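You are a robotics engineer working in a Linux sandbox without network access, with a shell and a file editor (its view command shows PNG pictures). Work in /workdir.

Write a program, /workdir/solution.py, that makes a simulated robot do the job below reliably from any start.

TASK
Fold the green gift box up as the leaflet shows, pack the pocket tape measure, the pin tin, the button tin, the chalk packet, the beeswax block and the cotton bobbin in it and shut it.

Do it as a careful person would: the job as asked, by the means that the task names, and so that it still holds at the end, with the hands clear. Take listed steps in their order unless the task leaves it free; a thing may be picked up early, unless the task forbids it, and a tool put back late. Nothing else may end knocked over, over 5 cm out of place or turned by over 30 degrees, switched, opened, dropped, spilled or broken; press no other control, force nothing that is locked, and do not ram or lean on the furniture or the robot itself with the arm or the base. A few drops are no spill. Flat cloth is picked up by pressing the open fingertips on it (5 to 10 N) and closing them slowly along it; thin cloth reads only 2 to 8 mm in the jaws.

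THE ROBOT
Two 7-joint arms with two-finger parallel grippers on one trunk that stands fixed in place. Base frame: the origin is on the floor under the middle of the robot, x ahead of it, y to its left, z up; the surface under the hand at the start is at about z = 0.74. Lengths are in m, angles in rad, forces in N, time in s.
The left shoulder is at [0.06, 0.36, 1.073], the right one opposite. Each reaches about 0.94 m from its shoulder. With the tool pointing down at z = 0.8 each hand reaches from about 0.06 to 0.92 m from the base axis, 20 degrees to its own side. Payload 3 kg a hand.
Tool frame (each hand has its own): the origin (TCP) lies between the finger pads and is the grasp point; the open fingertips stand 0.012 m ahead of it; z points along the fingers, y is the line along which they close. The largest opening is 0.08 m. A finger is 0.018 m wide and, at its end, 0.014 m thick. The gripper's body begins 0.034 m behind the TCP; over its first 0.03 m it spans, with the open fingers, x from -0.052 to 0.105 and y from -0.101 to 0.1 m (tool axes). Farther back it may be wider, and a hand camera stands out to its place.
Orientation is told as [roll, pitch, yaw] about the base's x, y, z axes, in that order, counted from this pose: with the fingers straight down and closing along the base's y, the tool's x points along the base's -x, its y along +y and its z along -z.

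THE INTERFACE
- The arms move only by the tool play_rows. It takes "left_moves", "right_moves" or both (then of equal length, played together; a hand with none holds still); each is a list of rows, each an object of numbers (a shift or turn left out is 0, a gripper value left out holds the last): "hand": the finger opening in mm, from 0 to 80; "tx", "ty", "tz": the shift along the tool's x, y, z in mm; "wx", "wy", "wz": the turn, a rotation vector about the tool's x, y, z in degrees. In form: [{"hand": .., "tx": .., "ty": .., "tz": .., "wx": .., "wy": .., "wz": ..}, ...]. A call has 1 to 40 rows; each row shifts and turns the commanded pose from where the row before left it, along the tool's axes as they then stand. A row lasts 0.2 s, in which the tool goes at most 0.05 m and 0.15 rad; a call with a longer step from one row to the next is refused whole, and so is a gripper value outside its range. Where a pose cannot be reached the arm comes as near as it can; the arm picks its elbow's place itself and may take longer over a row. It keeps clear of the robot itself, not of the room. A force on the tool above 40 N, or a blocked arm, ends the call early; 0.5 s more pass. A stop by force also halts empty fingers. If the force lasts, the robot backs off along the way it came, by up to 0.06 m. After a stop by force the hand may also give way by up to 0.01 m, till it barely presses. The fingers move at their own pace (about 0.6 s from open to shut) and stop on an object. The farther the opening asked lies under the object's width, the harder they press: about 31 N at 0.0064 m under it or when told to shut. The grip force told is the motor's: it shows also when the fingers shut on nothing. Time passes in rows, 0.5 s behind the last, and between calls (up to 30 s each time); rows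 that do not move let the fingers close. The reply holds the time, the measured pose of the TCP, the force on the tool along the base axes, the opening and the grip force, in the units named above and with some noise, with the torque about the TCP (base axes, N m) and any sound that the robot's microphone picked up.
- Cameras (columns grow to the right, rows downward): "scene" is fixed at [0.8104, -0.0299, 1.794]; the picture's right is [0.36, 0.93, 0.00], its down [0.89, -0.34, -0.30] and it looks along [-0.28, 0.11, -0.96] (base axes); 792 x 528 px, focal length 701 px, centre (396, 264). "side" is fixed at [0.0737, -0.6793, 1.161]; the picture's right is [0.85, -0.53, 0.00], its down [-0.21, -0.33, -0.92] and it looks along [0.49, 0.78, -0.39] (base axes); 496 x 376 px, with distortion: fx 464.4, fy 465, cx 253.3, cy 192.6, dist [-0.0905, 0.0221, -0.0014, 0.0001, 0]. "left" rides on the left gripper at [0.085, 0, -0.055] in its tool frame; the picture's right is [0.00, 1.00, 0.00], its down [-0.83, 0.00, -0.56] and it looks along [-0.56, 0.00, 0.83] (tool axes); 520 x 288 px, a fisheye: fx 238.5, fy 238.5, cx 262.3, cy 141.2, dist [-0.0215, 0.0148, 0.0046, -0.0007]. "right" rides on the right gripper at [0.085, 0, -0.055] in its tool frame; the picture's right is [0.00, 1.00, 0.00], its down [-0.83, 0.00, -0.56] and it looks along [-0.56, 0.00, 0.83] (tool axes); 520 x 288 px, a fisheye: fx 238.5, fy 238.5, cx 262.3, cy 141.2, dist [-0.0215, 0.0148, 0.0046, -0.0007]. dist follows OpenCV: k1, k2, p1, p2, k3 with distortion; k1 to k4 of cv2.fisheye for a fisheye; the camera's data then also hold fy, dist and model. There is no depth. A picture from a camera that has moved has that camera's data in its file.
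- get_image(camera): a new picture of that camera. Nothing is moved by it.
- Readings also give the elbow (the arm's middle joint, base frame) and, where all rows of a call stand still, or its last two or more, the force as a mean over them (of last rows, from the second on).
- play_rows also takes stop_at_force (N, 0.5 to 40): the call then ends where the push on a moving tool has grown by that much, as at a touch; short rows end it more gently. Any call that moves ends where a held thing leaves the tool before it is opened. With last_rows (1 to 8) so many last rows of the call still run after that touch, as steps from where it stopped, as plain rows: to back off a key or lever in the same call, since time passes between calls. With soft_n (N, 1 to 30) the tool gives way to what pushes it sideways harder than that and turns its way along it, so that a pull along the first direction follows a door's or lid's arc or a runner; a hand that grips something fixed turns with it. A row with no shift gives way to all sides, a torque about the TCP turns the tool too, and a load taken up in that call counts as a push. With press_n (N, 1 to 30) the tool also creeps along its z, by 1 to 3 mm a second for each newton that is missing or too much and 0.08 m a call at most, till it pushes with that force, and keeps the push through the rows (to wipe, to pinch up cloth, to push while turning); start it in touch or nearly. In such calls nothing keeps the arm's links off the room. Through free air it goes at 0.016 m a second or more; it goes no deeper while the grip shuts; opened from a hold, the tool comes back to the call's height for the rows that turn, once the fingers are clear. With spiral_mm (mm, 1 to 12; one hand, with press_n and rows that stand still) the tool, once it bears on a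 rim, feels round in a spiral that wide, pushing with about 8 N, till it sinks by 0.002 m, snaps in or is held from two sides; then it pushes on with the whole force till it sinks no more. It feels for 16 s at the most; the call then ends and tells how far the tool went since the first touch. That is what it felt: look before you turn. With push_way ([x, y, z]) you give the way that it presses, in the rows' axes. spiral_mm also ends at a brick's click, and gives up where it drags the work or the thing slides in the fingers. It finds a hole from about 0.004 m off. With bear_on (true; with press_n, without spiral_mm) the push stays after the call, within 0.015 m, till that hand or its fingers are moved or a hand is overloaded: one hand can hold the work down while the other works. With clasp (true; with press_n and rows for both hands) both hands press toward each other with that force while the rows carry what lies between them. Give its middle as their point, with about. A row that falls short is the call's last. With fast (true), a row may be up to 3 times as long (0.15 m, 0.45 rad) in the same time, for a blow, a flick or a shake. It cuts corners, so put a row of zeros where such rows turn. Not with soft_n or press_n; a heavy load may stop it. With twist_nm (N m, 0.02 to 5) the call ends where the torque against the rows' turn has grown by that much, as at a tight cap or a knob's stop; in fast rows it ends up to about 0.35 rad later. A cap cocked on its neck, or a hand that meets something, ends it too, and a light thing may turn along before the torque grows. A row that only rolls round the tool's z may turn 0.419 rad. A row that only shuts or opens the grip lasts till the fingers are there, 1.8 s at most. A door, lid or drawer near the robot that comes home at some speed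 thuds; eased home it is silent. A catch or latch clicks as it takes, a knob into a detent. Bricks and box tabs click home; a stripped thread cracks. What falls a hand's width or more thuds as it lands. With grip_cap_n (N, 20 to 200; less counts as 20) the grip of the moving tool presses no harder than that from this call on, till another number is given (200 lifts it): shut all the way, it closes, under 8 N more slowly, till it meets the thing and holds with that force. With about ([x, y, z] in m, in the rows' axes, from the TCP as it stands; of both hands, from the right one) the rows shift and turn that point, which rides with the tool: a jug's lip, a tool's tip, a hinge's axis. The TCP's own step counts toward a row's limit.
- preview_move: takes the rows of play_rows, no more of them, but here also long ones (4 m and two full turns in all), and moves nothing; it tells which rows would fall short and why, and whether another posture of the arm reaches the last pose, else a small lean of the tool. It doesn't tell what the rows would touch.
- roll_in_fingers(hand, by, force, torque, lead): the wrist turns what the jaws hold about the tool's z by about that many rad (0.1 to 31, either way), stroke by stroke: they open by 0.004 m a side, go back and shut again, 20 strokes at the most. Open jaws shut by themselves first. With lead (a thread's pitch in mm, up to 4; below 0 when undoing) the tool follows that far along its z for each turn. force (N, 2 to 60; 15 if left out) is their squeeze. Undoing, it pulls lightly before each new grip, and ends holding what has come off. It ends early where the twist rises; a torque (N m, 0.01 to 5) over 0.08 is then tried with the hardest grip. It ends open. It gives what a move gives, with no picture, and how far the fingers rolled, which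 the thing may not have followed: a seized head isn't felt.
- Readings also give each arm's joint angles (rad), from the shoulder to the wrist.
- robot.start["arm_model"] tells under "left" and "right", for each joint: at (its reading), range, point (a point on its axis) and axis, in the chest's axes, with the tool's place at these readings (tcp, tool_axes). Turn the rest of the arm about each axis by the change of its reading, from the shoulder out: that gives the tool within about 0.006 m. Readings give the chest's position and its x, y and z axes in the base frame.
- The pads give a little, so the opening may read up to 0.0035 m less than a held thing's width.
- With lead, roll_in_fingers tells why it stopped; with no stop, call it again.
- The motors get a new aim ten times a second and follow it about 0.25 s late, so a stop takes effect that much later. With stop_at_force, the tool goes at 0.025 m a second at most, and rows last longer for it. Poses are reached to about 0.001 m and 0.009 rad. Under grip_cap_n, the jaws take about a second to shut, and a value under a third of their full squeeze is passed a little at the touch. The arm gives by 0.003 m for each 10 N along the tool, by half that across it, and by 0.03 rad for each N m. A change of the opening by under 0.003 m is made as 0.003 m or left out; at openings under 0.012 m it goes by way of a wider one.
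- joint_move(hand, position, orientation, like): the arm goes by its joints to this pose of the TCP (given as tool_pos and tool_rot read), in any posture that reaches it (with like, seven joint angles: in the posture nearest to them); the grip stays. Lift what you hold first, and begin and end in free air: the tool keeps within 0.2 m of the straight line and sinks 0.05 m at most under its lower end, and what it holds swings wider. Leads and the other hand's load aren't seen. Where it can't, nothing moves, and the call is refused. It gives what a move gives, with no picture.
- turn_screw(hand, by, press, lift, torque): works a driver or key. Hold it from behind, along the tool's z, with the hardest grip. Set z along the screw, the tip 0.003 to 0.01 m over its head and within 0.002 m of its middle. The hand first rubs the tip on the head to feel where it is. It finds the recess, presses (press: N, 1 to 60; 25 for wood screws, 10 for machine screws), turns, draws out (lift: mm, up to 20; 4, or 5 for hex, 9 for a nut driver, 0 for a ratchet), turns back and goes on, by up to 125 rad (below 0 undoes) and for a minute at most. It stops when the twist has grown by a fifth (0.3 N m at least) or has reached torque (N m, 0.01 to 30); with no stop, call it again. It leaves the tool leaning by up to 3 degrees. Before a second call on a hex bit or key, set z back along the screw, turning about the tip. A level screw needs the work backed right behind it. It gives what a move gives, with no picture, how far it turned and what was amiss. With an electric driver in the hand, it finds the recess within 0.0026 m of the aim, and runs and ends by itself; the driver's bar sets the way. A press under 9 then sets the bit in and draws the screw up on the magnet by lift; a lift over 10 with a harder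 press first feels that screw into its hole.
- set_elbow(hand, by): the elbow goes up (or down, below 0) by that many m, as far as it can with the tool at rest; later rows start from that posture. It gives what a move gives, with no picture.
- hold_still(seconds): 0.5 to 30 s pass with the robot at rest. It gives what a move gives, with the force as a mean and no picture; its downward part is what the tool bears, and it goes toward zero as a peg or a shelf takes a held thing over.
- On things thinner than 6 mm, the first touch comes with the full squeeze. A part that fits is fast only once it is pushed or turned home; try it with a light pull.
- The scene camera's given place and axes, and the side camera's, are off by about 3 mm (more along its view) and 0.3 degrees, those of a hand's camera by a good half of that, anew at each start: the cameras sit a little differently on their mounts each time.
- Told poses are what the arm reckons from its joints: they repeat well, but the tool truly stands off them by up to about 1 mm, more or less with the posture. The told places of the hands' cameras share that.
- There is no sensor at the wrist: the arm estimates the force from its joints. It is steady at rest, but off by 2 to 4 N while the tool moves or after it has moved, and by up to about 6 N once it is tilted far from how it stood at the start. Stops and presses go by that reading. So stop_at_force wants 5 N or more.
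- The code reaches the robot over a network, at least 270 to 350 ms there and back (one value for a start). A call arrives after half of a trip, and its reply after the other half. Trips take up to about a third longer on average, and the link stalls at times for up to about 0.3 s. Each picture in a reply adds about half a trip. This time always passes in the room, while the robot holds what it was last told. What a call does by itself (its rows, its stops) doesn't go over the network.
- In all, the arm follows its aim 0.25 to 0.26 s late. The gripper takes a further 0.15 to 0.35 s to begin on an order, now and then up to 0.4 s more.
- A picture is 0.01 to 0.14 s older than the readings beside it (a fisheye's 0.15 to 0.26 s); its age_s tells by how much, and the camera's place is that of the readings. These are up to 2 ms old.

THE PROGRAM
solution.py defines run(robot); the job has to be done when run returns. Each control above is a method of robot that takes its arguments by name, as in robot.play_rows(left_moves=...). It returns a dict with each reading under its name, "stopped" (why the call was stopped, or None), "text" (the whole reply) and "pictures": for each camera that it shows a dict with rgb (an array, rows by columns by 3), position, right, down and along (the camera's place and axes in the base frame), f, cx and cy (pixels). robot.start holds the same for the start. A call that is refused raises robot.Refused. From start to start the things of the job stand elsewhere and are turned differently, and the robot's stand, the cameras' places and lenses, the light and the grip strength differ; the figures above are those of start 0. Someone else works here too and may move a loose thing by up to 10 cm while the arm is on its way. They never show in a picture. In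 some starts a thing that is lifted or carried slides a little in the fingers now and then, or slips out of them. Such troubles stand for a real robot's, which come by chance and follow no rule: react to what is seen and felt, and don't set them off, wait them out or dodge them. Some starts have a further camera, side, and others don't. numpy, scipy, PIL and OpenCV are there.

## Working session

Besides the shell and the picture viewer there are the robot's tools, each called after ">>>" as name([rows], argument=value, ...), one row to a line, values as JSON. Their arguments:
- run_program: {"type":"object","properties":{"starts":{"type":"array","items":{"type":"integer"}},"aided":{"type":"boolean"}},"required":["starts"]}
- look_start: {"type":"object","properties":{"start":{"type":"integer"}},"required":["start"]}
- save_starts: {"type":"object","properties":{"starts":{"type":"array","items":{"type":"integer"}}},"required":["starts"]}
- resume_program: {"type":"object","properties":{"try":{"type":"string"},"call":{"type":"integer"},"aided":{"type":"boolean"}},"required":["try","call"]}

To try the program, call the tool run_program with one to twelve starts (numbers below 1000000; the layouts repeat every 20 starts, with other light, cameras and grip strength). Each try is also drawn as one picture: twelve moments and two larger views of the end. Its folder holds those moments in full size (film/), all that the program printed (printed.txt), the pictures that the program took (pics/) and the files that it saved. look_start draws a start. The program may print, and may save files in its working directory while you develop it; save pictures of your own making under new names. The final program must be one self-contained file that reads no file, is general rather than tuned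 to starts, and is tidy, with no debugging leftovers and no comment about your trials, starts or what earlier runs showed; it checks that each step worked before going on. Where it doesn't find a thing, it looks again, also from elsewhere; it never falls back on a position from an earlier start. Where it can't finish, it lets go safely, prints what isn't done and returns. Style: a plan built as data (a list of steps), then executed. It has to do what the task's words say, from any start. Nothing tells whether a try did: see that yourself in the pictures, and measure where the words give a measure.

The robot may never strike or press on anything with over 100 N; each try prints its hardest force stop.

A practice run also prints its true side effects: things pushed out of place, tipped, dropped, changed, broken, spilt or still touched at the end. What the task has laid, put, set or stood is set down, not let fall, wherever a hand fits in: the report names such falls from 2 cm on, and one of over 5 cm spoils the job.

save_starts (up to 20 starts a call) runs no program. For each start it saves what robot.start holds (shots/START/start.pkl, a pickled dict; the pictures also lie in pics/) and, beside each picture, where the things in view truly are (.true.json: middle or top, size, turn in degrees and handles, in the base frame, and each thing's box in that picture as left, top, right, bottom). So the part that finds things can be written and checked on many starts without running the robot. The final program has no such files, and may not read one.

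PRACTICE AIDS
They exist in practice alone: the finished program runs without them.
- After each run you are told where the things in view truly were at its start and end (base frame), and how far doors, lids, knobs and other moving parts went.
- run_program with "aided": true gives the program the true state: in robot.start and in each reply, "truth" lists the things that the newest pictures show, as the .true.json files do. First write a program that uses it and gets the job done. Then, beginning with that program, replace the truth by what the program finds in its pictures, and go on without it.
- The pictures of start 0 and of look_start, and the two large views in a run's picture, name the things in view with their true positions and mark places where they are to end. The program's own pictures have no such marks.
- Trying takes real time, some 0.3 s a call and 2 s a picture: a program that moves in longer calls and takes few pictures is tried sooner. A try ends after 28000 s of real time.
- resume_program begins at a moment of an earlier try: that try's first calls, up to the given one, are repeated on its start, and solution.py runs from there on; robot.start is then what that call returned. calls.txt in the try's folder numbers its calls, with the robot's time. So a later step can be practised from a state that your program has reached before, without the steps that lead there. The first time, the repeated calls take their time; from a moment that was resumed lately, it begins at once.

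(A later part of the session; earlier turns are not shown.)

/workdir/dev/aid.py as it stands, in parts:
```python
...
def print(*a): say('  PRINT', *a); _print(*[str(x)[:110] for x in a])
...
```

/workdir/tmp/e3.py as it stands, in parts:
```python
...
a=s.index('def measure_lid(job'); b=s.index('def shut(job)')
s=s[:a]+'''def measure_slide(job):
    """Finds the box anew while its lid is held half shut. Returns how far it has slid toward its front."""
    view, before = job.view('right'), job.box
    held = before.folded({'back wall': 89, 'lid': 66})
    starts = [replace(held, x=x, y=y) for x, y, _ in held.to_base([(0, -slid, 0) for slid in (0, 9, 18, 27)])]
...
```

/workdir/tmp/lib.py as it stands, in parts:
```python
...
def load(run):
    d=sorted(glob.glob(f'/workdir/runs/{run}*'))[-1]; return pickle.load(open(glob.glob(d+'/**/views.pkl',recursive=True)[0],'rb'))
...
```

View /workdir/tmp/a.jpg

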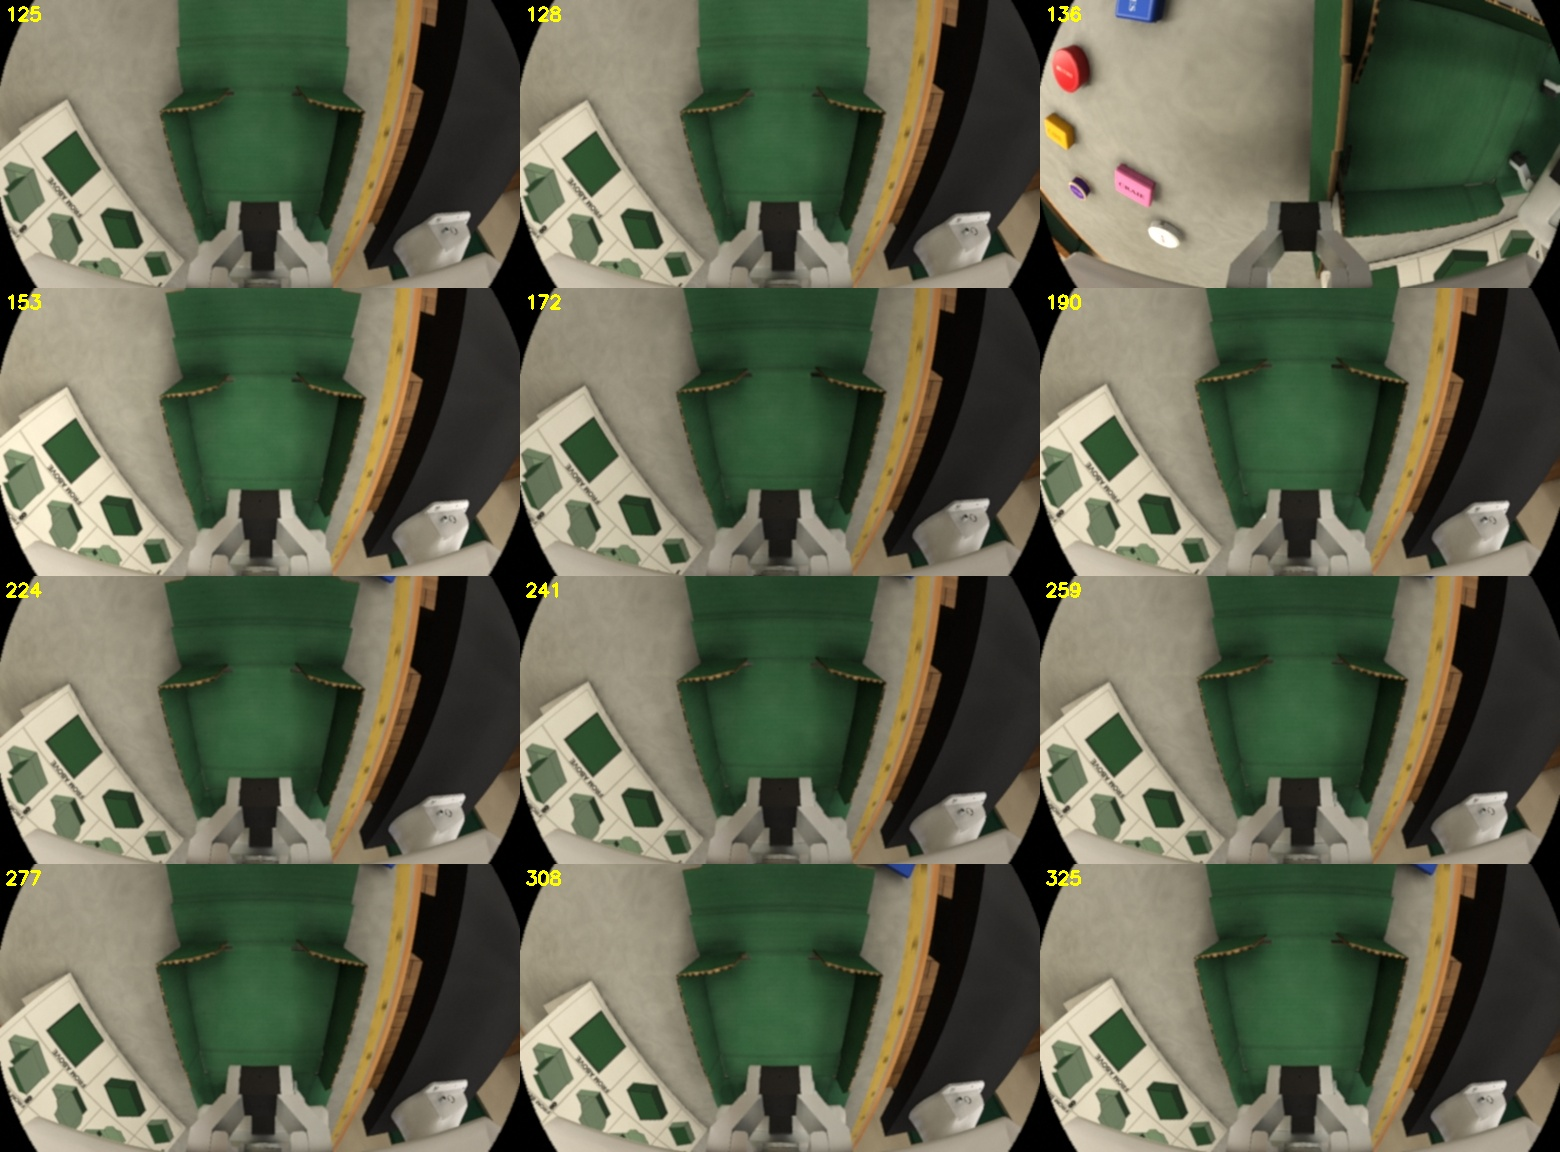

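View /workdir/tmp/b.jpg

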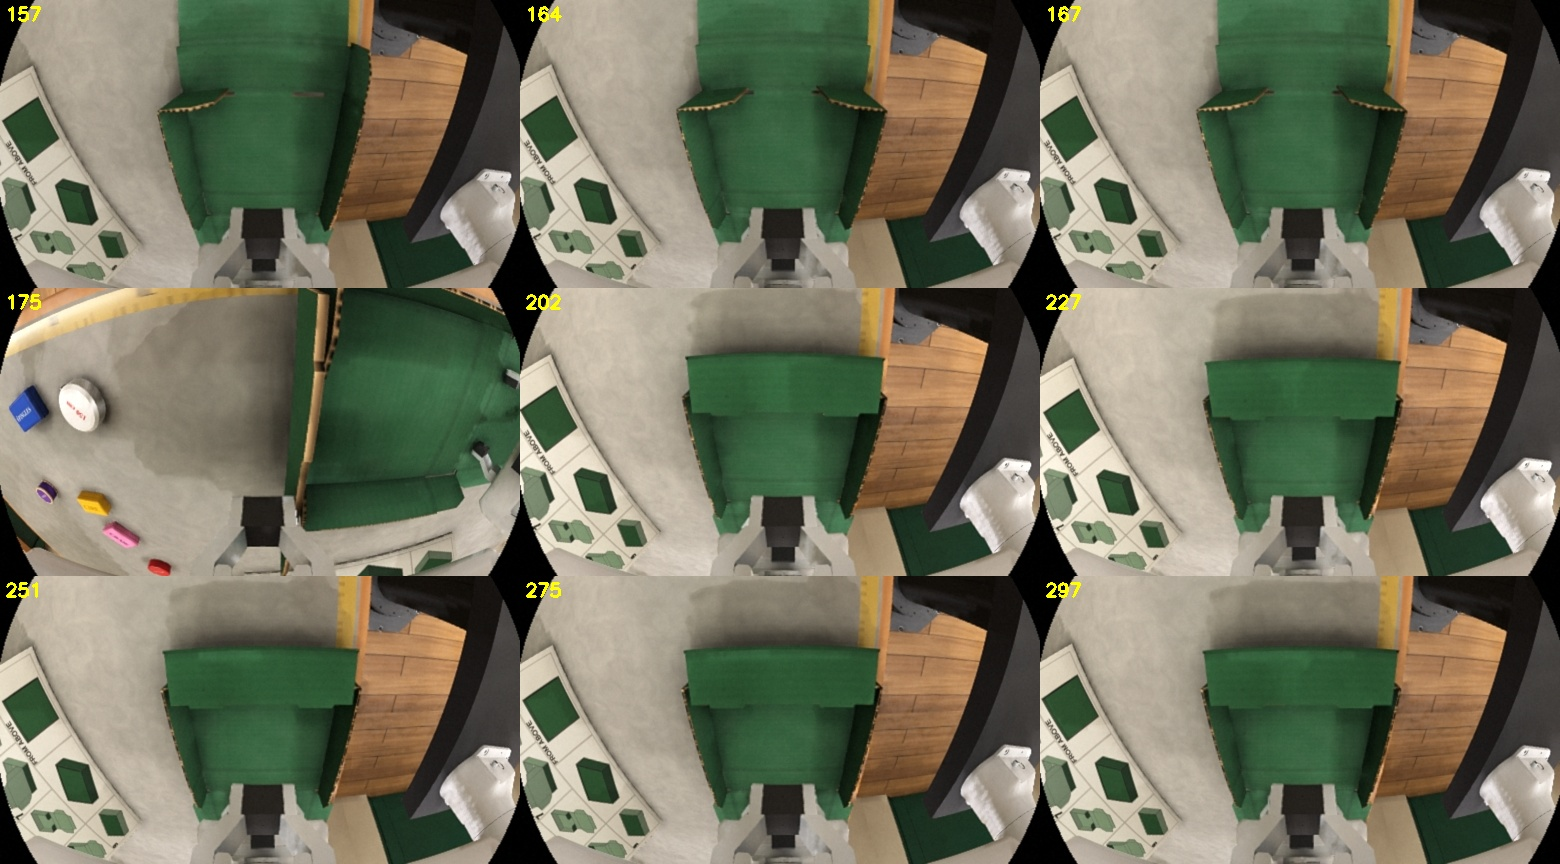

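```bash
cd /workdir; cat tmp/s8.py; python tmp/s8.py 091; sed -n 1,45p src/p2_model.py; cat tmp/tr.py
```

```text
import sys,re,glob
for r in sorted(sum([glob.glob('runs/'+a+'*') for a in sys.argv[1:]],[])):
    try:
        L=open(r+'/log.txt').read().split('\n')
        i=[k for k,l in enumerate(L) if l.startswith('8 fold')][0]
    except Exception: continue
    look=[l for l in L[i:i+6] if ' look ' in l][0].split()
    n=int(look[1]); d=[x for x in look if x.startswith('d')][0]
    T={int(l.split()[0]):l for l in open(r+'/trace.txt')}
    k=([m for m in range(n,n+40) if m in T and re.search(r'R\[[^\]]*\]F[^w]*w5[4-7]',T[m])]+[n])[0]
    o=[]
    for m in (k-4,k-2,k,k+3,k+4):
        l=T.get(m,''); f=[re.search(r' '+a+r'(-?\d+) ',l) for a in 'FTI']; R=re.search(r'R\[([^\]]*)\]F([^w]*)w',l)
        o.append('/'.join(x.group(1) if x else '-' for x in f)+f":{R and R.group(2)}")
    j=([k for k,l in enumerate(L) if l.startswith('9 slide')]+[len(L)])[0]
    tb=[l.split()[2:] for l in L[i:j] if l.startswith('  table')]
    print(r[-12:],d,tb[0] if tb else '',*o,'stops',sum('!' in l and 'stopped in' in l and '40 N' in l for l in L[i:j]),'P',sum('PRINT' in l for l in L[i:j]))
091_start422 d-1.0,-0.7,-0.1 ['0.4', '0.4', 'F12'] -/-/-:-2,-6,3 72/8/7:-2,-3,2 91/48/14:-2,1,6 83/82/8:2,-0,3 89/97/62:-2,1,4 stops 0 P 0
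091_start424 d-2.4,-0.3,0.3 ['0.9', '0.9', 'F9'] -/-/-:1,-6,1 72/8/7:1,-2,1 91/48/14:-0,1,5 83/83/8:3,-0,1 89/97/62:1,3,2 stops 0 P 0
091_start425 d1.2,0.2,-0.6 ['0.4', '0.4', 'F10'] -/-/-:-2,-10,2 73/8/7:2,-1,0 92/47/14:0,2,6 84/81/8:1,1,2 89/97/61:-0,2,3 stops 0 P 0
091_start426 d0.6,-2.2,0.5 ['0.3', '0.3', 'F11'] -/-/-:-2,-5,0 72/8/7:1,-3,0 90/49/14:0,0,6 83/81/10:2,-1,1 89/97/62:0,1,4 stops 0 P 0
091_start427 d0.7,-1.1,0.1 ['-0.1', '-0.1', 'F7'] -/-/-:2,-5,-1 72/8/7:3,1,-2 91/47/14:4,3,4 83/80/8:4,1,1 89/97/62:3,4,2 stops 0 P 0
091_start428 d0.5,-0.9,0.2 ['0.1', '0.1', 'F9'] -/-/-:2,-8,-0 72/8/7:-1,-2,-1 91/48/14:1,-0,4 83/82/8:0,1,2 89/97/62:1,2,2 stops 0 P 0
091_start429 d0.9,-2.9,0.3 ['-0.1', '-0.1', 'F9'] -/-/-:1,-4,-1 63/16/14:1,-5,6 76/63/15:-0,0,7 67/91/12:2,0,-0 88/78/84:-0,1,3 stops 0 P 0
091_start431 d1.7,-0.1,0.1 ['1.5', '1.5', 'F12'] -/-/-:-1,-8,1 73/8/7:0,-1,1 90/50/14:1,2,6 84/83/8:1,0,0 89/97/61:1,3,2 stops 0 P 0
091_start432 d-1.3,-0.0,0.0 ['0.4', '0.4', 'F6'] -/-/-:3,-8,-2 72/8/7:1,-2,0 92/46/14:1,1,5 86/77/8:1,-0,1 89/97/61:2,1,1 stops 0 P 0
091_start434 d-0.3,-0.8,-0.3 ['-0.2', '-0.2', 'F6'] -/-/-:-2,-11,2 72/8/7:1,-1,0 93/43/14:0,3,5 86/77/8:1,-0,2 89/97/61:-0,2,3 stops 0 P 0
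091_start436 d1.5,-3.3,-0.5 ['0.1', '0.1', 'F11'] -/-/-:-1,-4,2 57/25/14:-1,-3,3 73/68/14:-1,1,8 64/96/9:-0,1,2 69/63/55:1,-1,6 stops 2 P 6
091_start438 d-1.1,0.5,0.5 ['0.1', '0.1', 'F11'] -/-/-:-2,-10,7 72/8/7:1,-2,1 93/44/14:1,2,10 86/79/8:1,1,2 89/97/62:1,3,6 stops 0 P 0
# ---------------------------------------------------------------- the box

CARD = 3.0
FLOOR_X, FLOOR_Y = 91.5, 81.6       # creases round the floor
WALL = 50.0                         # height of the walls
EAR_Y = 78.4                        # creases of the ears
LID_X, LID_Y, FLAP_Y = 87.2, 131.7, 284.5
WING, FLAP, FRONT = 41.8, 43.0, 104.5       # lengths from crease to free edge


@dataclass
class Panel:
    parent: str
    hinge: tuple        # a point of the crease in the flat blank
    out: tuple          # the way in which the panel leaves the crease
    outline: list       # anticlockwise


def make_panels():
    def across(*half):
        return list(half) + [(-x, y) for x, y in reversed(half)]

    panels = {
        'floor': Panel(None, (0, 0), (0, 1), across((FLOOR_X, -FLOOR_Y), (FLOOR_X, FLOOR_Y))),
        'front wall': Panel('floor', (0, -FLOOR_Y), (0, -1), across((92, -131.5), (92, -FLOOR_Y))),
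        'wall top': Panel('front wall', (0, -131.5), (0, -1), across((88, -138.2), (88, -131.5))),
        'inner wall': Panel('wall top', (0, -138.2), (0, -1), across((86, -186.1), (88, -138.2))),
        'back wall': Panel('floor', (0, FLOOR_Y), (0, 1), across((92, FLOOR_Y), (92, LID_Y))),
        'lid': Panel('back wall', (0, LID_Y), (0, 1), across((LID_X, LID_Y), (LID_X, FLAP_Y))),
        'flap': Panel('lid', (0, FLAP_Y), (0, 1), across((80.5, FLAP_Y), (77.3, 309), (69.3, 327.5))),
    }
    for s, side in ((1, 'far'), (-1, 'near')):
        def mirrored(*points):
            return [(s * x, y) for x, y in points[::s]]

        wall = f'{side} side'
        panels[wall] = Panel('floor', (s * FLOOR_X, 0), (s, 0), mirrored(
            (FLOOR_X, -EAR_Y), (141.5, -EAR_Y), (141.5, EAR_Y), (FLOOR_X, EAR_Y)))
        panels[f'{side} front ear'] = Panel(wall, (0, -EAR_Y), (0, -1), mirrored(
            (94.5, -137.3), (129.5, -137.3), (139.5, -119), (139.5, -EAR_Y), (94.5, -EAR_Y)))
        panels[f'{side} back ear'] = Panel(wall, (0, EAR_Y), (0, 1), mirrored(
            (94.5, EAR_Y), (139.5, EAR_Y), (139.5, 118), (129.5, 136.4), (94.5, 136.4)))
        panels[f'{side} wing'] = Panel('lid', (s * LID_X, 0), (s, 0), mirrored(
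            (LID_X, 138.5), (107, 149), (120.7, 168), (129, 191), (129, 263.2), (LID_X, 279.2)))
    return panels
import re,sys,glob
d=sorted(glob.glob(f'runs/{sys.argv[1]}*'))[-1]; a=int(sys.argv[2]); b=int(sys.argv[3]) if len(sys.argv)>3 and sys.argv[3].isdigit() else a
st={int(l.split()[0]):int(re.search(r'call (\d+)',l)[1]) for l in open(d+'/log.txt') if l[0].isdigit()}
for l in open(d+'/trace.txt'):
    n=int(l.split()[0])
    if st[a]<n<=st.get(b+1,1e9):
        x=l.rstrip().split(' J')
        print(re.sub(r'\b(ns|fs|nfe|ffe|T|I)\d+ ','',x[0]), *([x[1]] if 'J' in sys.argv else []))
```

```bash
cd /workdir; cat src/p5_arms.py; sed -n 90,216p src/p3_view.py
```

```text
# ---------------------------------------------------------------- the arms

OTHER = {'left': 'right', 'right': 'left'}
SHOULDER = {'left': np.array([60.0, 360.0]), 'right': np.array([60.0, -360.0])}
DOWN = np.diag([-1.0, 1.0, -1.0])
TIP, FINGER = 12.0, 14.0        # how far the fingertips stand ahead of the TCP, and their thickness
REST = {'left': ((450, 520, 1020), -90, (0.89, -0.87, -1.17, 2.49, -0.84, 1.24, -1.31)),      # place, heading and
        'right': ((450, -250, 1020), 90, (-0.33, -0.44, 0.6, 2.59, 0.3, 0.95, -1.53))}        # joint angles
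GIVE = 0.33, 0.55               # mm by which an arm yields to each newton, at the least and at the most


def heading(yaw, about_x=0, about_y=0):
    """The tool's axes: fingers down, turned by yaw, then leant about the x and y axes."""
    return turn(EX, about_x) @ turn(EY, about_y) @ turn(EZ, yaw) @ DOWN


def block(xs, ys, zs):
    return np.array([(x, y, z) for x in xs for y in ys for z in zs], float)


@dataclass
class Pose:
    pos: np.ndarray
    rot: np.ndarray
    opening: float = None       # None leaves the jaws as they are

    def shifted(self, by):
        return Pose(self.pos + by, self.rot)

    def at_height(self, height):
        return self.shifted((TABLE + height - self.pos[2]) * EZ)

    def line_to(self, end, step, count=None):
        """The poses of the rows that lead to end; the jaws get their order in the first."""
        shift, spin = end.pos - self.pos, Rotation.from_matrix(self.rot.T @ end.rot).as_rotvec(degrees=True)
        count = count or int(np.ceil(max(np.linalg.norm(shift) / step, np.linalg.norm(spin) / min(7.5, 3 * step), 0.5)))
        return [Pose(self.pos + shift * k / count, self.rot @ turn(spin, k / count), end.opening if k == 1 else None)
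                for k in range(1, count + 1)]


class Arms:
    def __init__(self, robot):
        self.robot, self.reading = robot, robot.start
        self.aim = {hand: self.pose(hand) for hand in OTHER}
        self.ordered = {}           # the opening that each gripper was last told
        self.clicks = 0

    def pose(self, hand):
        rot = Rotation.from_euler('xyz', self.reading[f'{hand}_tool_rot']).as_matrix() @ DOWN
        return Pose(1000 * np.array(self.reading[f'{hand}_tool_pos']), rot)

    def opening(self, hand):
        return 1000 * self.reading[f'{hand}_grip_width']

    def force(self, hand):
        return np.array(self.reading[f'{hand}_force'])

    def left_elbow_out(self):
        """How far the left elbow stands out to the left of the line from its shoulder to its hand."""
        ahead, elbow = self.pose('left').pos[:2] - SHOULDER['left'], 1000 * np.array(self.reading['left_elbow'][:2])
        return np.linalg.det([ahead, elbow - SHOULDER['left']]) / np.linalg.norm(ahead)

    def settle(self, *hands):
        """Takes the hands' measured poses as those from which the next rows start."""
        for hand in hands:
            self.aim[hand] = self.pose(hand)

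    def note(self, reading):
        self.reading = reading
        self.clicks += sum(line.count('click') for line in reading['text'].split('\n') if 'heard' in line)

    def play(self, paths, **options):
        """Plays one pose a row for each hand. Returns whether a touch that was asked for ended it."""
        for first in range(0, max(map(len, paths.values())), 40):
            moves = {f'{hand}_moves': [self.row(hand, pose) for pose in poses[first:first + 40]]
                     for hand, poses in paths.items()}
            self.note(self.robot.play_rows(**moves, **options))
            if self.reading['stopped']:
                self.settle(*OTHER)
                self.ordered.clear()
                if 'left the tool' in self.reading['stopped']:
                    raise Slipped(self.reading['stopped'])
                if 'stop_at_force' in options:
                    return True
                raise Trouble(self.reading['stopped'])
            for hand in paths:
                pose, aim, load = self.pose(hand), self.aim[hand], np.linalg.norm(self.force(hand))
                missed = np.linalg.norm(pose.pos - aim.pos) - GIVE[1] * load
                if missed > 5 or np.degrees(Rotation.from_matrix(aim.rot.T @ pose.rot).magnitude()) > 1.5 + 0.2 * load:
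                    self.settle(hand)
                if missed > 12:
                    raise FellShort(f'the {hand} hand falls short of its pose')
        return False

    def row(self, hand, pose):
        last, self.aim[hand] = self.aim[hand], pose
        spin = Rotation.from_matrix(last.rot.T @ pose.rot).as_rotvec(degrees=True)
        row = dict(zip(('tx', 'ty', 'tz', 'wx', 'wy', 'wz'), map(float, (*(pose.pos - last.pos) @ last.rot, *spin))))
        if pose.opening not in (None, self.ordered.get(hand)):
            row['hand'] = self.ordered[hand] = float(pose.opening)
        return row

    def move(self, hand, poses, step=40, **options):
        """Goes through the poses in straight lines, at most step mm a row."""
        rows = []
        for start, end in zip([self.aim[hand], *poses], poses):
            rows += start.line_to(end, step)
        return self.play({hand: rows}, **options)

    def travel(self, hand, pose, height=150):
        """Goes up, across at that height over the table or higher, and down to the pose."""
        start = self.aim[hand]
        way = [end.at_height(max(height, end.pos[2] - TABLE)) for end in (start, pose)]
        self.move(hand, [way[0], replace(way[1], opening=pose.opening), pose, pose])
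        self.aim[hand] = Pose(self.pose(hand).pos, self.aim[hand].rot)

    def rest(self, hand):
        """Draws the arm back into a posture from which it works with its elbow out, away from the other arm."""
        place, yaw, joints = REST[hand]
        with suppress(FellShort):
            self.travel(hand, Pose(np.array(place), heading(yaw)), 250)
        if abs(np.subtract(self.reading[f'{hand}_joint angles'], joints)).max() > 0.25:
            with suppress(self.robot.Refused):
                self.note(self.robot.joint_move(hand=hand, position=[length / 1000 for length in place],
                                                orientation=[0, 0, float(np.radians(yaw))], like=list(joints)))
                self.settle(hand)

    def lower_elbow(self, hand):
        """With the elbow low the wrist stays bent, and its links point away from the other arm."""
        with suppress(self.robot.Refused):
            self.note(self.robot.set_elbow(hand=hand, by=1.15 - self.reading[f'{hand}_elbow'][2]))
        self.settle(hand)

    def rise(self, hand, by, step=40):
        self.move(hand, [self.aim[hand].shifted(by * EZ)], step)

    def jaws(self, hand, opening, rows=2, **options):
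        self.play({hand: [replace(self.aim[hand], opening=opening)] * rows}, **options)

    def wait(self, seconds):
        self.note(self.robot.hold_still(seconds=seconds))

    def bear(self, hand, force):
        """Lowers or lifts the hand's aim till the fingers bear on what is under them with that force."""
        for _ in range(6):
            missing = force - self.force(hand)[2]
            if abs(missing) < 2:
                break
            self.rise(hand, -missing * GIVE[0], 3)

    def let_up(self, hand):
        """Eases off what the hand bears on. A stop on the way has taken the push off, too."""
        clear = self.pose(hand).pos[2] + 12
        for _ in range(3):
            with suppress(Trouble):
                return self.rise(hand, clear - self.aim[hand].pos[2], 5)

    def parts(self, hand):
        """The corners of convex bodies that cover the hand and its forearm."""
        pose, half = self.pose(hand), self.opening(hand) / 2
        bodies = [block((-25, 25), (y, y + 26), (-32, -100)) for y in range(-104, 104, 26)]
        for s in (1, -1):
            bodies.append(np.vstack([block((-10, 10), (s * (half - 2), s * (half + 16)), (13, -10)),
                                     block((-13, 13), (s * (half - 2), s * (half + 32)), (-34,))]))
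        rear = [block((-55, 108), (-25, 25), (-42, -100)), block((-60, 60), (-60, 60), (-100, -330))]
        bodies, rear = ([part @ pose.rot.T + pose.pos for part in parts] for parts in (bodies, rear))
        cube = block(*[(-70, 70)] * 3)
        forearm = np.vstack([cube + pose.pos - 260 * pose.rot[:, 2], cube + 1000 * np.array(self.reading[f'{hand}_elbow'])])
        return bodies, rear + [forearm]
    across *= np.sign(((view.project(view.eye + rays + across) - pixels) * normals).sum(1))[:, None]
    keep = view.shows(pixels - 3 * normals) & view.shows(pixels + 3 * normals)
    keep &= box.first_hit(view.eye, rays - 0.3 * across) > 0.97
    keep &= np.isfinite(box.first_hit(view.eye, rays - 3 * across))
    for gap in (3, 6):
        keep &= np.isinf(box.first_hit(view.eye, rays + gap * across))
    return names[keep], points[keep], ways[keep]


def find_edges(view, pixels, normals, reach):
    """How far along each normal the green ends, in pixels; nan where it doesn't within reach."""
    steps = np.arange(-reach - 3, reach + 3.01, 0.25)
    lines = pixels[:, None] + steps[:, None] * normals[:, None]
    green, card = view.sample(view.green, lines), view.sample(view.is_card, lines)
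    middle = slice(12, -12)
    fall = (green[:, 8:-16] - green[:, 16:-8]) * (card[:, :-24] > 0.6) * (card[:, 24:] < 0.4)
    best = fall.argmax(1)
    near = np.clip(best[:, None] + np.arange(-6, 7), 0, fall.shape[1] - 1)
    weight = np.maximum(np.take_along_axis(fall, near, 1) - 0.5 * fall.max(1, keepdims=True), 0) + 1e-9
    offsets = (steps[middle][near] * weight).sum(1) / weight.sum(1)
    return np.where((fall.max(1) > 4) & (abs(offsets) < reach - 0.3), offsets, np.nan)


def fit_box(views, box, creases=(), mounts=None, reaches=(9, 6, 4, 3, 3)):
    """Fits the box's place, the named creases and, given mounts, one camera's mount to the views' edges.

    Returns the box and the share of its silhouette that was found where it should be.
    """
    guess = np.array([box.x, box.y, box.yaw, *(box.fold.get(c, 0) for c in creases),
                      *(() if mounts is None else mounts)], float)
    spread = np.array([15, 15, 5] + [12] * len(creases) + ([] if mounts is None else [1.5, 1.5, 2.5, 0.2, 0.2, 0.2]))
    prior = guess.copy()

    def state(values):
        for view in views if mounts is not None else ():
            view.remount(values[-6:])
        return replace(box, x=values[0], y=values[1], yaw=values[2]).folded(dict(zip(creases, values[3:])))

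    share = 0
    for reach in reaches:
        now, matches, expected = state(guess), [], 0
        for view in views:
            names, points, ways = silhouette(view, now)
            expected += len(names)
            pixels, normals = rim_pixels(view, now, names, points, ways)
            offsets = find_edges(view, pixels, normals, reach)
            ok = np.isfinite(offsets)
            matches.append((view, names[ok], points[ok], (pixels + offsets[:, None] * normals)[ok], normals[ok]))

        def misses(values):
            trial = state(values)
            return np.concatenate([((view.project(trial.place(names, points)) - edges) * normals).sum(1)
                                   for view, names, points, edges, normals in matches])

        miss = misses(guess)
        if len(miss) < 15:
            return box, 0
        slope = np.column_stack([(misses(guess + 0.01 * unit) - miss) / 0.01 for unit in np.eye(len(guess))])
        step = np.zeros(len(guess))
        for scale in (reach, reach / 2, reach / 3, reach / 4):
            weight = 0.15 / (1 + ((miss + slope @ step) / scale) ** 2) ** 2
            step = np.linalg.solve(slope.T @ (weight[:, None] * slope) + np.diag(spread ** -2.0),
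                                   (prior - guess) / spread ** 2 - slope.T @ (weight * miss))
        guess += step
        share = (abs(miss + slope @ step) < 2).sum() / max(expected, 40)
    if mounts is not None:
        mounts[:] = guess[-6:]
    return state(guess), share


def search_box(view, box, span, turn_span):
    """The place within span and turn_span of the box at which its shape fits the picture best."""
    names, points, ways = box.rim(view.eye, step=14)
    inner = box.place(names, points - 7 * ways)
    outer = box.place(names, points + 14 * ways)
    outer = outer[np.isinf(box.first_hit(view.eye, outer - view.eye))]
    evidence = np.where(view.free > 0, view.is_card - 0.5, 0)
    local = box.to_box(np.vstack([inner, outer]))
    weight = np.r_[np.full(len(inner), 1 / len(inner)), np.full(len(outer), -1 / len(outer))]
    for step, turn_step in ((max(span / 10, 4), 4), (3, 1.5)):
        shifts = level_grid(-span, span + 1, -span, span + 1, 0, step).reshape(-1, 1, 3)
        found = []
        for yaw in box.yaw + sweep(-turn_span, turn_span, turn_step):
            pixels = view.project(replace(box, yaw=yaw).to_base(local) + shifts)
            scores = view.sample(evidence, pixels) @ weight
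            found.append((scores.max(), *shifts[scores.argmax(), 0, :2], yaw))
        score, dx, dy, yaw = max(found)
        box, span, turn_span = replace(box, x=box.x + dx, y=box.y + dy, yaw=yaw), step, turn_step
    return box, score


def find_blank(view):
    """The flat blank, from the largest green patch on the table; None if there is none."""
    step = 4
    grid = level_grid(150, 1000, -600, 800, TABLE + CARD, step)
    green = np.uint8(view.marks(view.is_card, grid))
    count, labels, stats, _ = cv2.connectedComponentsWithStats(cv2.morphologyEx(green, cv2.MORPH_OPEN, np.ones((5, 5))))
    if count < 2 or stats[1:, cv2.CC_STAT_AREA].max() * step ** 2 < 30000:
        return None
    points = grid[labels == 1 + stats[1:, cv2.CC_STAT_AREA].argmax()][:, :2]
    long_way = np.linalg.eigh(np.cov(points.T))[1][:, 1]
    found = []
    for way in (long_way, -long_way):
        x, y = points.mean(0) - 60 * way
        found.append(search_box(view, Box(x, y, np.degrees(np.arctan2(-way[0], way[1]))), 70, 20))
    return max(found, key=lambda pair: pair[1])[0]


def measure_crease(view, box, name, most):
    """The angle up to most at which the panel's free edges show best: as the end of the green, or as brown cut edges."""
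    panel, angles = PANELS[name], np.arange(-2, most, 2)
    moving, scores = [name], []
    for other, child in PANELS.items():
        moving += [other] * (child.parent in moving)
    for angle in angles:
        trial = box.folded({name: angle})
        names, points, ways = trial.rim(view.eye, moving, 4)
        free = (points[:, :2] - panel.hinge) @ panel.out > 12
        rays = trial.place(names, points - ways) - view.eye
        pixels, normals = rim_pixels(view, trial, names, points, ways)
        seen = free & (trial.first_hit(view.eye, rays) > 0.96) & view.shows(pixels)
        inside, *edge = (view.sample(view.greenness, pixels + gap * normals) for gap in (-3, 0, 0.5, 1, 1.5, 2))
        match = np.clip((inside - np.min(edge, 0)) / 0.2, -1, 1) * view.sample(view.is_card, pixels - 3 * normals)
        scores.append((match * seen).sum() / max(seen.sum(), 0.5 * free.sum()))
    return angles[np.argmax(scores)]
```

```bash
cd /workdir; cat > tmp/w2.py <<'E'
import glob,json,cv2,numpy as np
ims=[]
for r in sorted(glob.glob('runs/092_*')+glob.glob('runs/091_start42[79]')+glob.glob('runs/091_start436')):
    for f in sorted(glob.glob(r+'/pics/*_right.json')):
        p=json.load(open(f))
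        n=int(f.split('/')[-1][:3])
        if n>100 and p['position'][2]<0.915 and abs(p['right'][1])>0.9:
            im=cv2.imread(f[:-5]+'.png')[:,200:440]; im=cv2.resize(np.uint8(255*(im/255)**0.7),None,fx=1.3,fy=1.3); cv2.putText(im,r[-3:],(5,20),0,0.6,(0,255,255),2); ims.append(im); print(r,n,p['position']); break
while len(ims)%5: ims.append(ims[0]*0)
cv2.imwrite('tmp/a.jpg',np.vstack([np.hstack(ims[i:i+5]) for i in range(0,len(ims),5)]))
E
python tmp/w2.py; for r in 427 436 429; do echo $r; awk -v a=$(grep '^8 fold' runs/091_start$r/log.txt | sed 's/.*call \([0-9]*\).*/\1/') '$1>a && $1<a+24' runs/091_start$r/trace.txt | sed 's/ J.*//; s/ns[0-9]* fs[0-9]* //' | cut -c1-150; done
```

```text
runs/091_start427 141 [0.4578, -0.0771, 0.9039]
runs/091_start429 162 [0.3984, 0.1224, 0.9074]
runs/091_start436 154 [0.3351, 0.1203, 0.9051]
runs/092_start500 153 [0.3737, 0.1149, 0.9038]
runs/092_start502 152 [0.4149, -0.0057, 0.9038]
runs/092_start503 175 [0.4194, 0.0822, 0.9034]
runs/092_start505 161 [0.4326, 0.0122, 0.9043]
runs/092_start506 136 [0.3397, -0.0478, 0.9045]
runs/092_start507 141 [0.4515, -0.0783, 0.9039]
runs/092_start509 161 [0.3958, 0.1236, 0.9038]
runs/092_start512 135 [0.4265, -0.0067, 0.9031]
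runs/092_start513 184 [0.411, 0.1455, 0.9028]
runs/092_start515 154 [0.4794, -0.0438, 0.903]
runs/092_start516 155 [0.3285, 0.1299, 0.9032]
runs/092_start518 156 [0.4013, 0.1472, 0.9032]
427
101 t261 524,49 ffe80 L[-0,147,17]F-3,3,26w80e8 R[-1,-89,191]F2,0,1w0e1
103 t266 524,49  L[-0,147,17]F-3,3,26w80e8 R[0,-209,71]F2,-1,-2w0e1
104 t268 524,49  L[-0,147,17]F-3,3,26w80e8 R[0,-206,17]F2,-0,-0w0e0
105 t270 524,49  L[0,147,17]F-3,3,25w80e9 R[-0,-206,12]F-3,-1,7w0e3
106 t272 524,49  L[0,147,17]F-3,3,26w80e9 R[0,-198,13]F2,-5,-1w0e3
107 t281 524,50 ffe84 F72 T8 I7 L[0,147,17]F-3,3,26w80e9 R[0,-114,108]F3,1,-2w0e1
108 t283 524,50 nfe85 F72 T8 I7 L[0,147,17]F-3,3,26w80e9 R[-0,-114,108]F3,1,-2w0e1
110 t288 524,50 nfe102 ffe103 F91 T47 I14 L[0,147,17]F-3,3,26w80e9 R[1,-85,85]F4,3,4w56e3
111 t290 524,50 nfe95 ffe96 F87 T65 I10 L[0,147,17]F-3,3,26w80e9 R[1,-79,79]F2,2,1w42e2
112 t292 524,50 nfe90 ffe91 F85 T73 I9 L[0,147,17]F-2,3,26w80e9 R[1,-80,75]F0,1,2w42e2
113 t295 524,50 nfe89 ffe89 F83 T80 I8 L[0,147,17]F-2,3,25w80e9 R[0,-80,71]F4,1,1w42e2
114 t300 524,50 nfe90 ffe90 F89 T97 I62 L[0,147,17]F-3,3,25w80e9 R[-0,-77,20]F3,4,2w42e2
115 t302 527,35 nfe89 ffe89 F87 T86 I53 L[1,146,19]F0,1,-2w80e1 R[0,-78,19]F1,2,-0w42e1
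116 t304 525,47 nfe90 ffe90 F89 T91 I69 L[1,146,19]F0,1,-1w80e1 R[0,-72,19]F1,-1,-2w26e1
117 t310 525,47 nfe90 ffe90 F90 T80 I100 L[1,146,19]F1,1,-1w80e0 R[0,-80,20]F0,2,2w9e2
118 t312 525,47 nfe90 ffe90 F90 T80 I100 L[1,146,19]F1,1,-1w80e0 R[0,-80,20]F1,2,2w9e2
119 t313 525,47 nfe90 ffe90 F90 T80 I99 L[1,146,19]F1,1,-1w80e0 R[0,-80,20]F1,2,2w40e2
120 t315 525,47 nfe90 ffe90 F90 T80 I99 L[1,146,19]F1,1,-1w80e0 R[-0,-80,88]F-1,1,-2w40e0
121 t316 525,47 nfe90 ffe90 F90 T80 I99 L[1,147,31]F0,1,-1w80e0 R[-0,-80,88]F-0,1,-2w40e0
122 t318 525,47 ns89 nfe90 ffe90 F90 T80 I99 L[1,147,121]F0,-0,-2w80e1 R[-0,-80,88]F-0,1,-2w40e0
123 t321 525,47 nfe90 ffe90 F90 T80 I99 L[1,421,200]F0,-1,0w0e1 R[-0,-80,88]F-1,1,-2w40e0
436
111 t284 425,233 ffe80 L[0,149,17]F-3,-2,24w80e7 R[1,-90,190]F-1,-1,1w0e0
112 t285 425,233 ffe80 L[0,149,17]F-3,0,27w80e8 R[1,-90,190]F-1,-1,1w0e0
113 t287 425,233 ffe80 L[0,149,17]F-3,0,28w80e8 R[-1,-90,190]F-0,-1,1w0e1
115 t293 425,233  L[0,149,17]F-2,-0,28w80e8 R[1,-209,72]F-0,-1,1w0e1
116 t294 425,233  L[0,149,17]F-3,0,28w80e8 R[0,-206,17]F-0,-1,-0w0e1
117 t296 425,233  L[0,149,17]F-2,0,27w80e8 R[-0,-206,12]F-2,-2,11w0e4
118 t299 425,233  L[0,149,17]F-2,0,28w80e8 R[-0,-196,13]F-1,-4,2w0e1
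119 t308 425,233 ffe80 F57 T25 I14 L[0,150,17]F-2,-0,27w80e8 R[-0,-114,110]F-1,-3,3w0e3
120 t309 425,233 ffe80 F57 T25 I14 L[0,150,17]F-2,0,27w80e8 R[-0,-114,110]F-1,-3,3w0e3
122 t314 425,233 nfe87 ffe91 F73 T68 I14 L[0,150,17]F-2,-0,27w80e8 R[-0,-86,86]F-1,1,8w56e4
123 t317 425,233 nfe88 ffe91 F67 T85 I10 L[0,150,17]F-3,0,28w80e8 R[-0,-80,78]F0,-0,1w41e1
124 t319 425,233 nfe87 ffe89 F65 T93 I9 L[0,150,17]F-3,-0,28w80e8 R[-0,-80,74]F2,-1,0w41e1
125 t322 425,233 nfe88 ffe88 F64 T96 I9 L[0,150,17]F-3,0,27w80e8 R[0,-80,70]F-0,1,2w42e1
126 t325 426,234 nfe88 ffe88 F69 T63 I55 L[1,150,17]F1,-2,4w80e8 R[1,-76,61]F1,-1,6w41e43
127 t328 426,234 nfe88 ffe88 F68 T66 I50 L[1,150,17]F-2,0,6w80e0 R[2,-76,62]F0,-1,1w59e2
128 t330 427,234 nfe80 ffe80 F38 T54 I37 L[1,150,17]F-1,-0,5w80e1 R[1,-76,72]F-1,1,-2w60e3
129 t332 427,234 I37 L[1,150,17]F0,1,5w80e0 R[7,-174,198]F-0,1,0w60e3
130 t333 427,234 I37 L[0,150,28]F1,0,-0w80e2 R[7,-174,198]F0,1,0w60e3
131 t336 427,234 nfe80 ffe80 F38 T54 I37 L[-5,250,199]F0,-0,-0w80e1 R[7,-174,198]F0,-0,0w60e3
132 t338 427,234 nfe80 ffe80 F38 T54 I37 L[6,290,279]F1,-0,-1w80e2 R[7,-174,198]F-1,-0,-0w60e3
133 t342 427,234 fs81 L[6,291,279]F0,-0,-0w80e1 R[52,-475,282]F-2,0,0w60e4
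429
120 t304 491,233 ffe80 L[0,149,17]F-3,-0,26w80e8 R[-0,-90,190]F1,-0,-0w0e0
122 t309 491,233  L[1,149,17]F-2,-1,26w80e8 R[0,-209,72]F0,-1,0w0e0
123 t311 491,233  L[1,149,17]F-3,-1,27w80e8 R[1,-206,18]F2,-0,0w0e1
124 t313 491,233  L[1,149,17]F-2,-0,26w80e8 R[-0,-206,12]F-1,-4,9w0e3
125 t316 491,233  L[1,149,17]F-3,-0,26w80e8 R[0,-197,13]F1,-4,-1w0e2
126 t324 492,233 ffe80 F63 T16 I14 L[1,149,17]F-2,-0,26w80e8 R[0,-113,112]F1,-5,6w0e5
127 t326 492,233 ffe80 F63 T16 I14 L[1,149,17]F-2,0,25w80e8 R[0,-113,112]F1,-5,6w0e5
129 t331 492,233 nfe88 ffe90 F76 T63 I15 L[1,149,17]F-2,0,26w80e8 R[0,-85,87]F-0,0,7w56e5
130 t333 492,233 nfe88 ffe91 F70 T78 I13 L[1,149,17]F-2,0,26w80e8 R[0,-80,80]F1,2,2w42e3
131 t336 492,233 nfe87 ffe90 F68 T85 I12 L[1,149,17]F-2,0,25w80e8 R[0,-80,75]F2,0,3w42e2
132 t338 492,233 nfe87 ffe87 F67 T91 I12 L[1,149,17]F-3,0,27w80e8 R[-0,-80,71]F2,0,-0w42e2
133 t343 492,233 nfe90 ffe90 F88 T78 I84 L[1,149,17]F-3,0,27w80e8 R[-0,-77,20]F-0,1,3w43e2
134 t345 491,223 nfe89 ffe89 F87 T75 I73 L[1,149,20]F-0,-0,1w80e0 R[1,-77,20]F0,1,4w42e3
135 t346 491,229 nfe90 ffe90 F88 T76 I82 L[1,149,20]F0,-1,1w80e0 R[-0,-72,20]F2,-2,5w28e2
136 t352 492,229 nfe90 ffe90 F90 T74 I106 L[1,149,20]F1,0,1w80e0 R[0,-80,20]F1,1,0w9e2
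137 t354 492,228 nfe90 ffe90 F90 T73 I107 L[1,149,20]F1,1,1w80e1 R[0,-80,20]F1,1,-0w9e2
138 t356 492,228 nfe90 ffe90 F90 T75 I104 L[1,149,20]F1,0,1w80e0 R[0,-80,20]F1,0,2w40e2
139 t357 492,228 nfe90 ffe90 F90 T75 I104 L[1,149,20]F1,0,1w80e0 R[-1,-80,89]F0,1,0w40e2
140 t359 492,228 nfe90 ffe90 F90 T75 I104 L[1,149,20]F1,2,0w80e0 R[0,-77,74]F-1,0,1w0e2
141 t362 492,229 nfe91 ffe91 F90 T81 I98 L[0,149,20]F1,2,0w80e0 R[-0,-75,65]F-2,-4,15w0e7
142 t363 492,229 nfe90 ffe90 F90 T81 I98 L[1,149,20]F1,1,2w80e0 R[0,-77,88]F1,1,1w0e0
```

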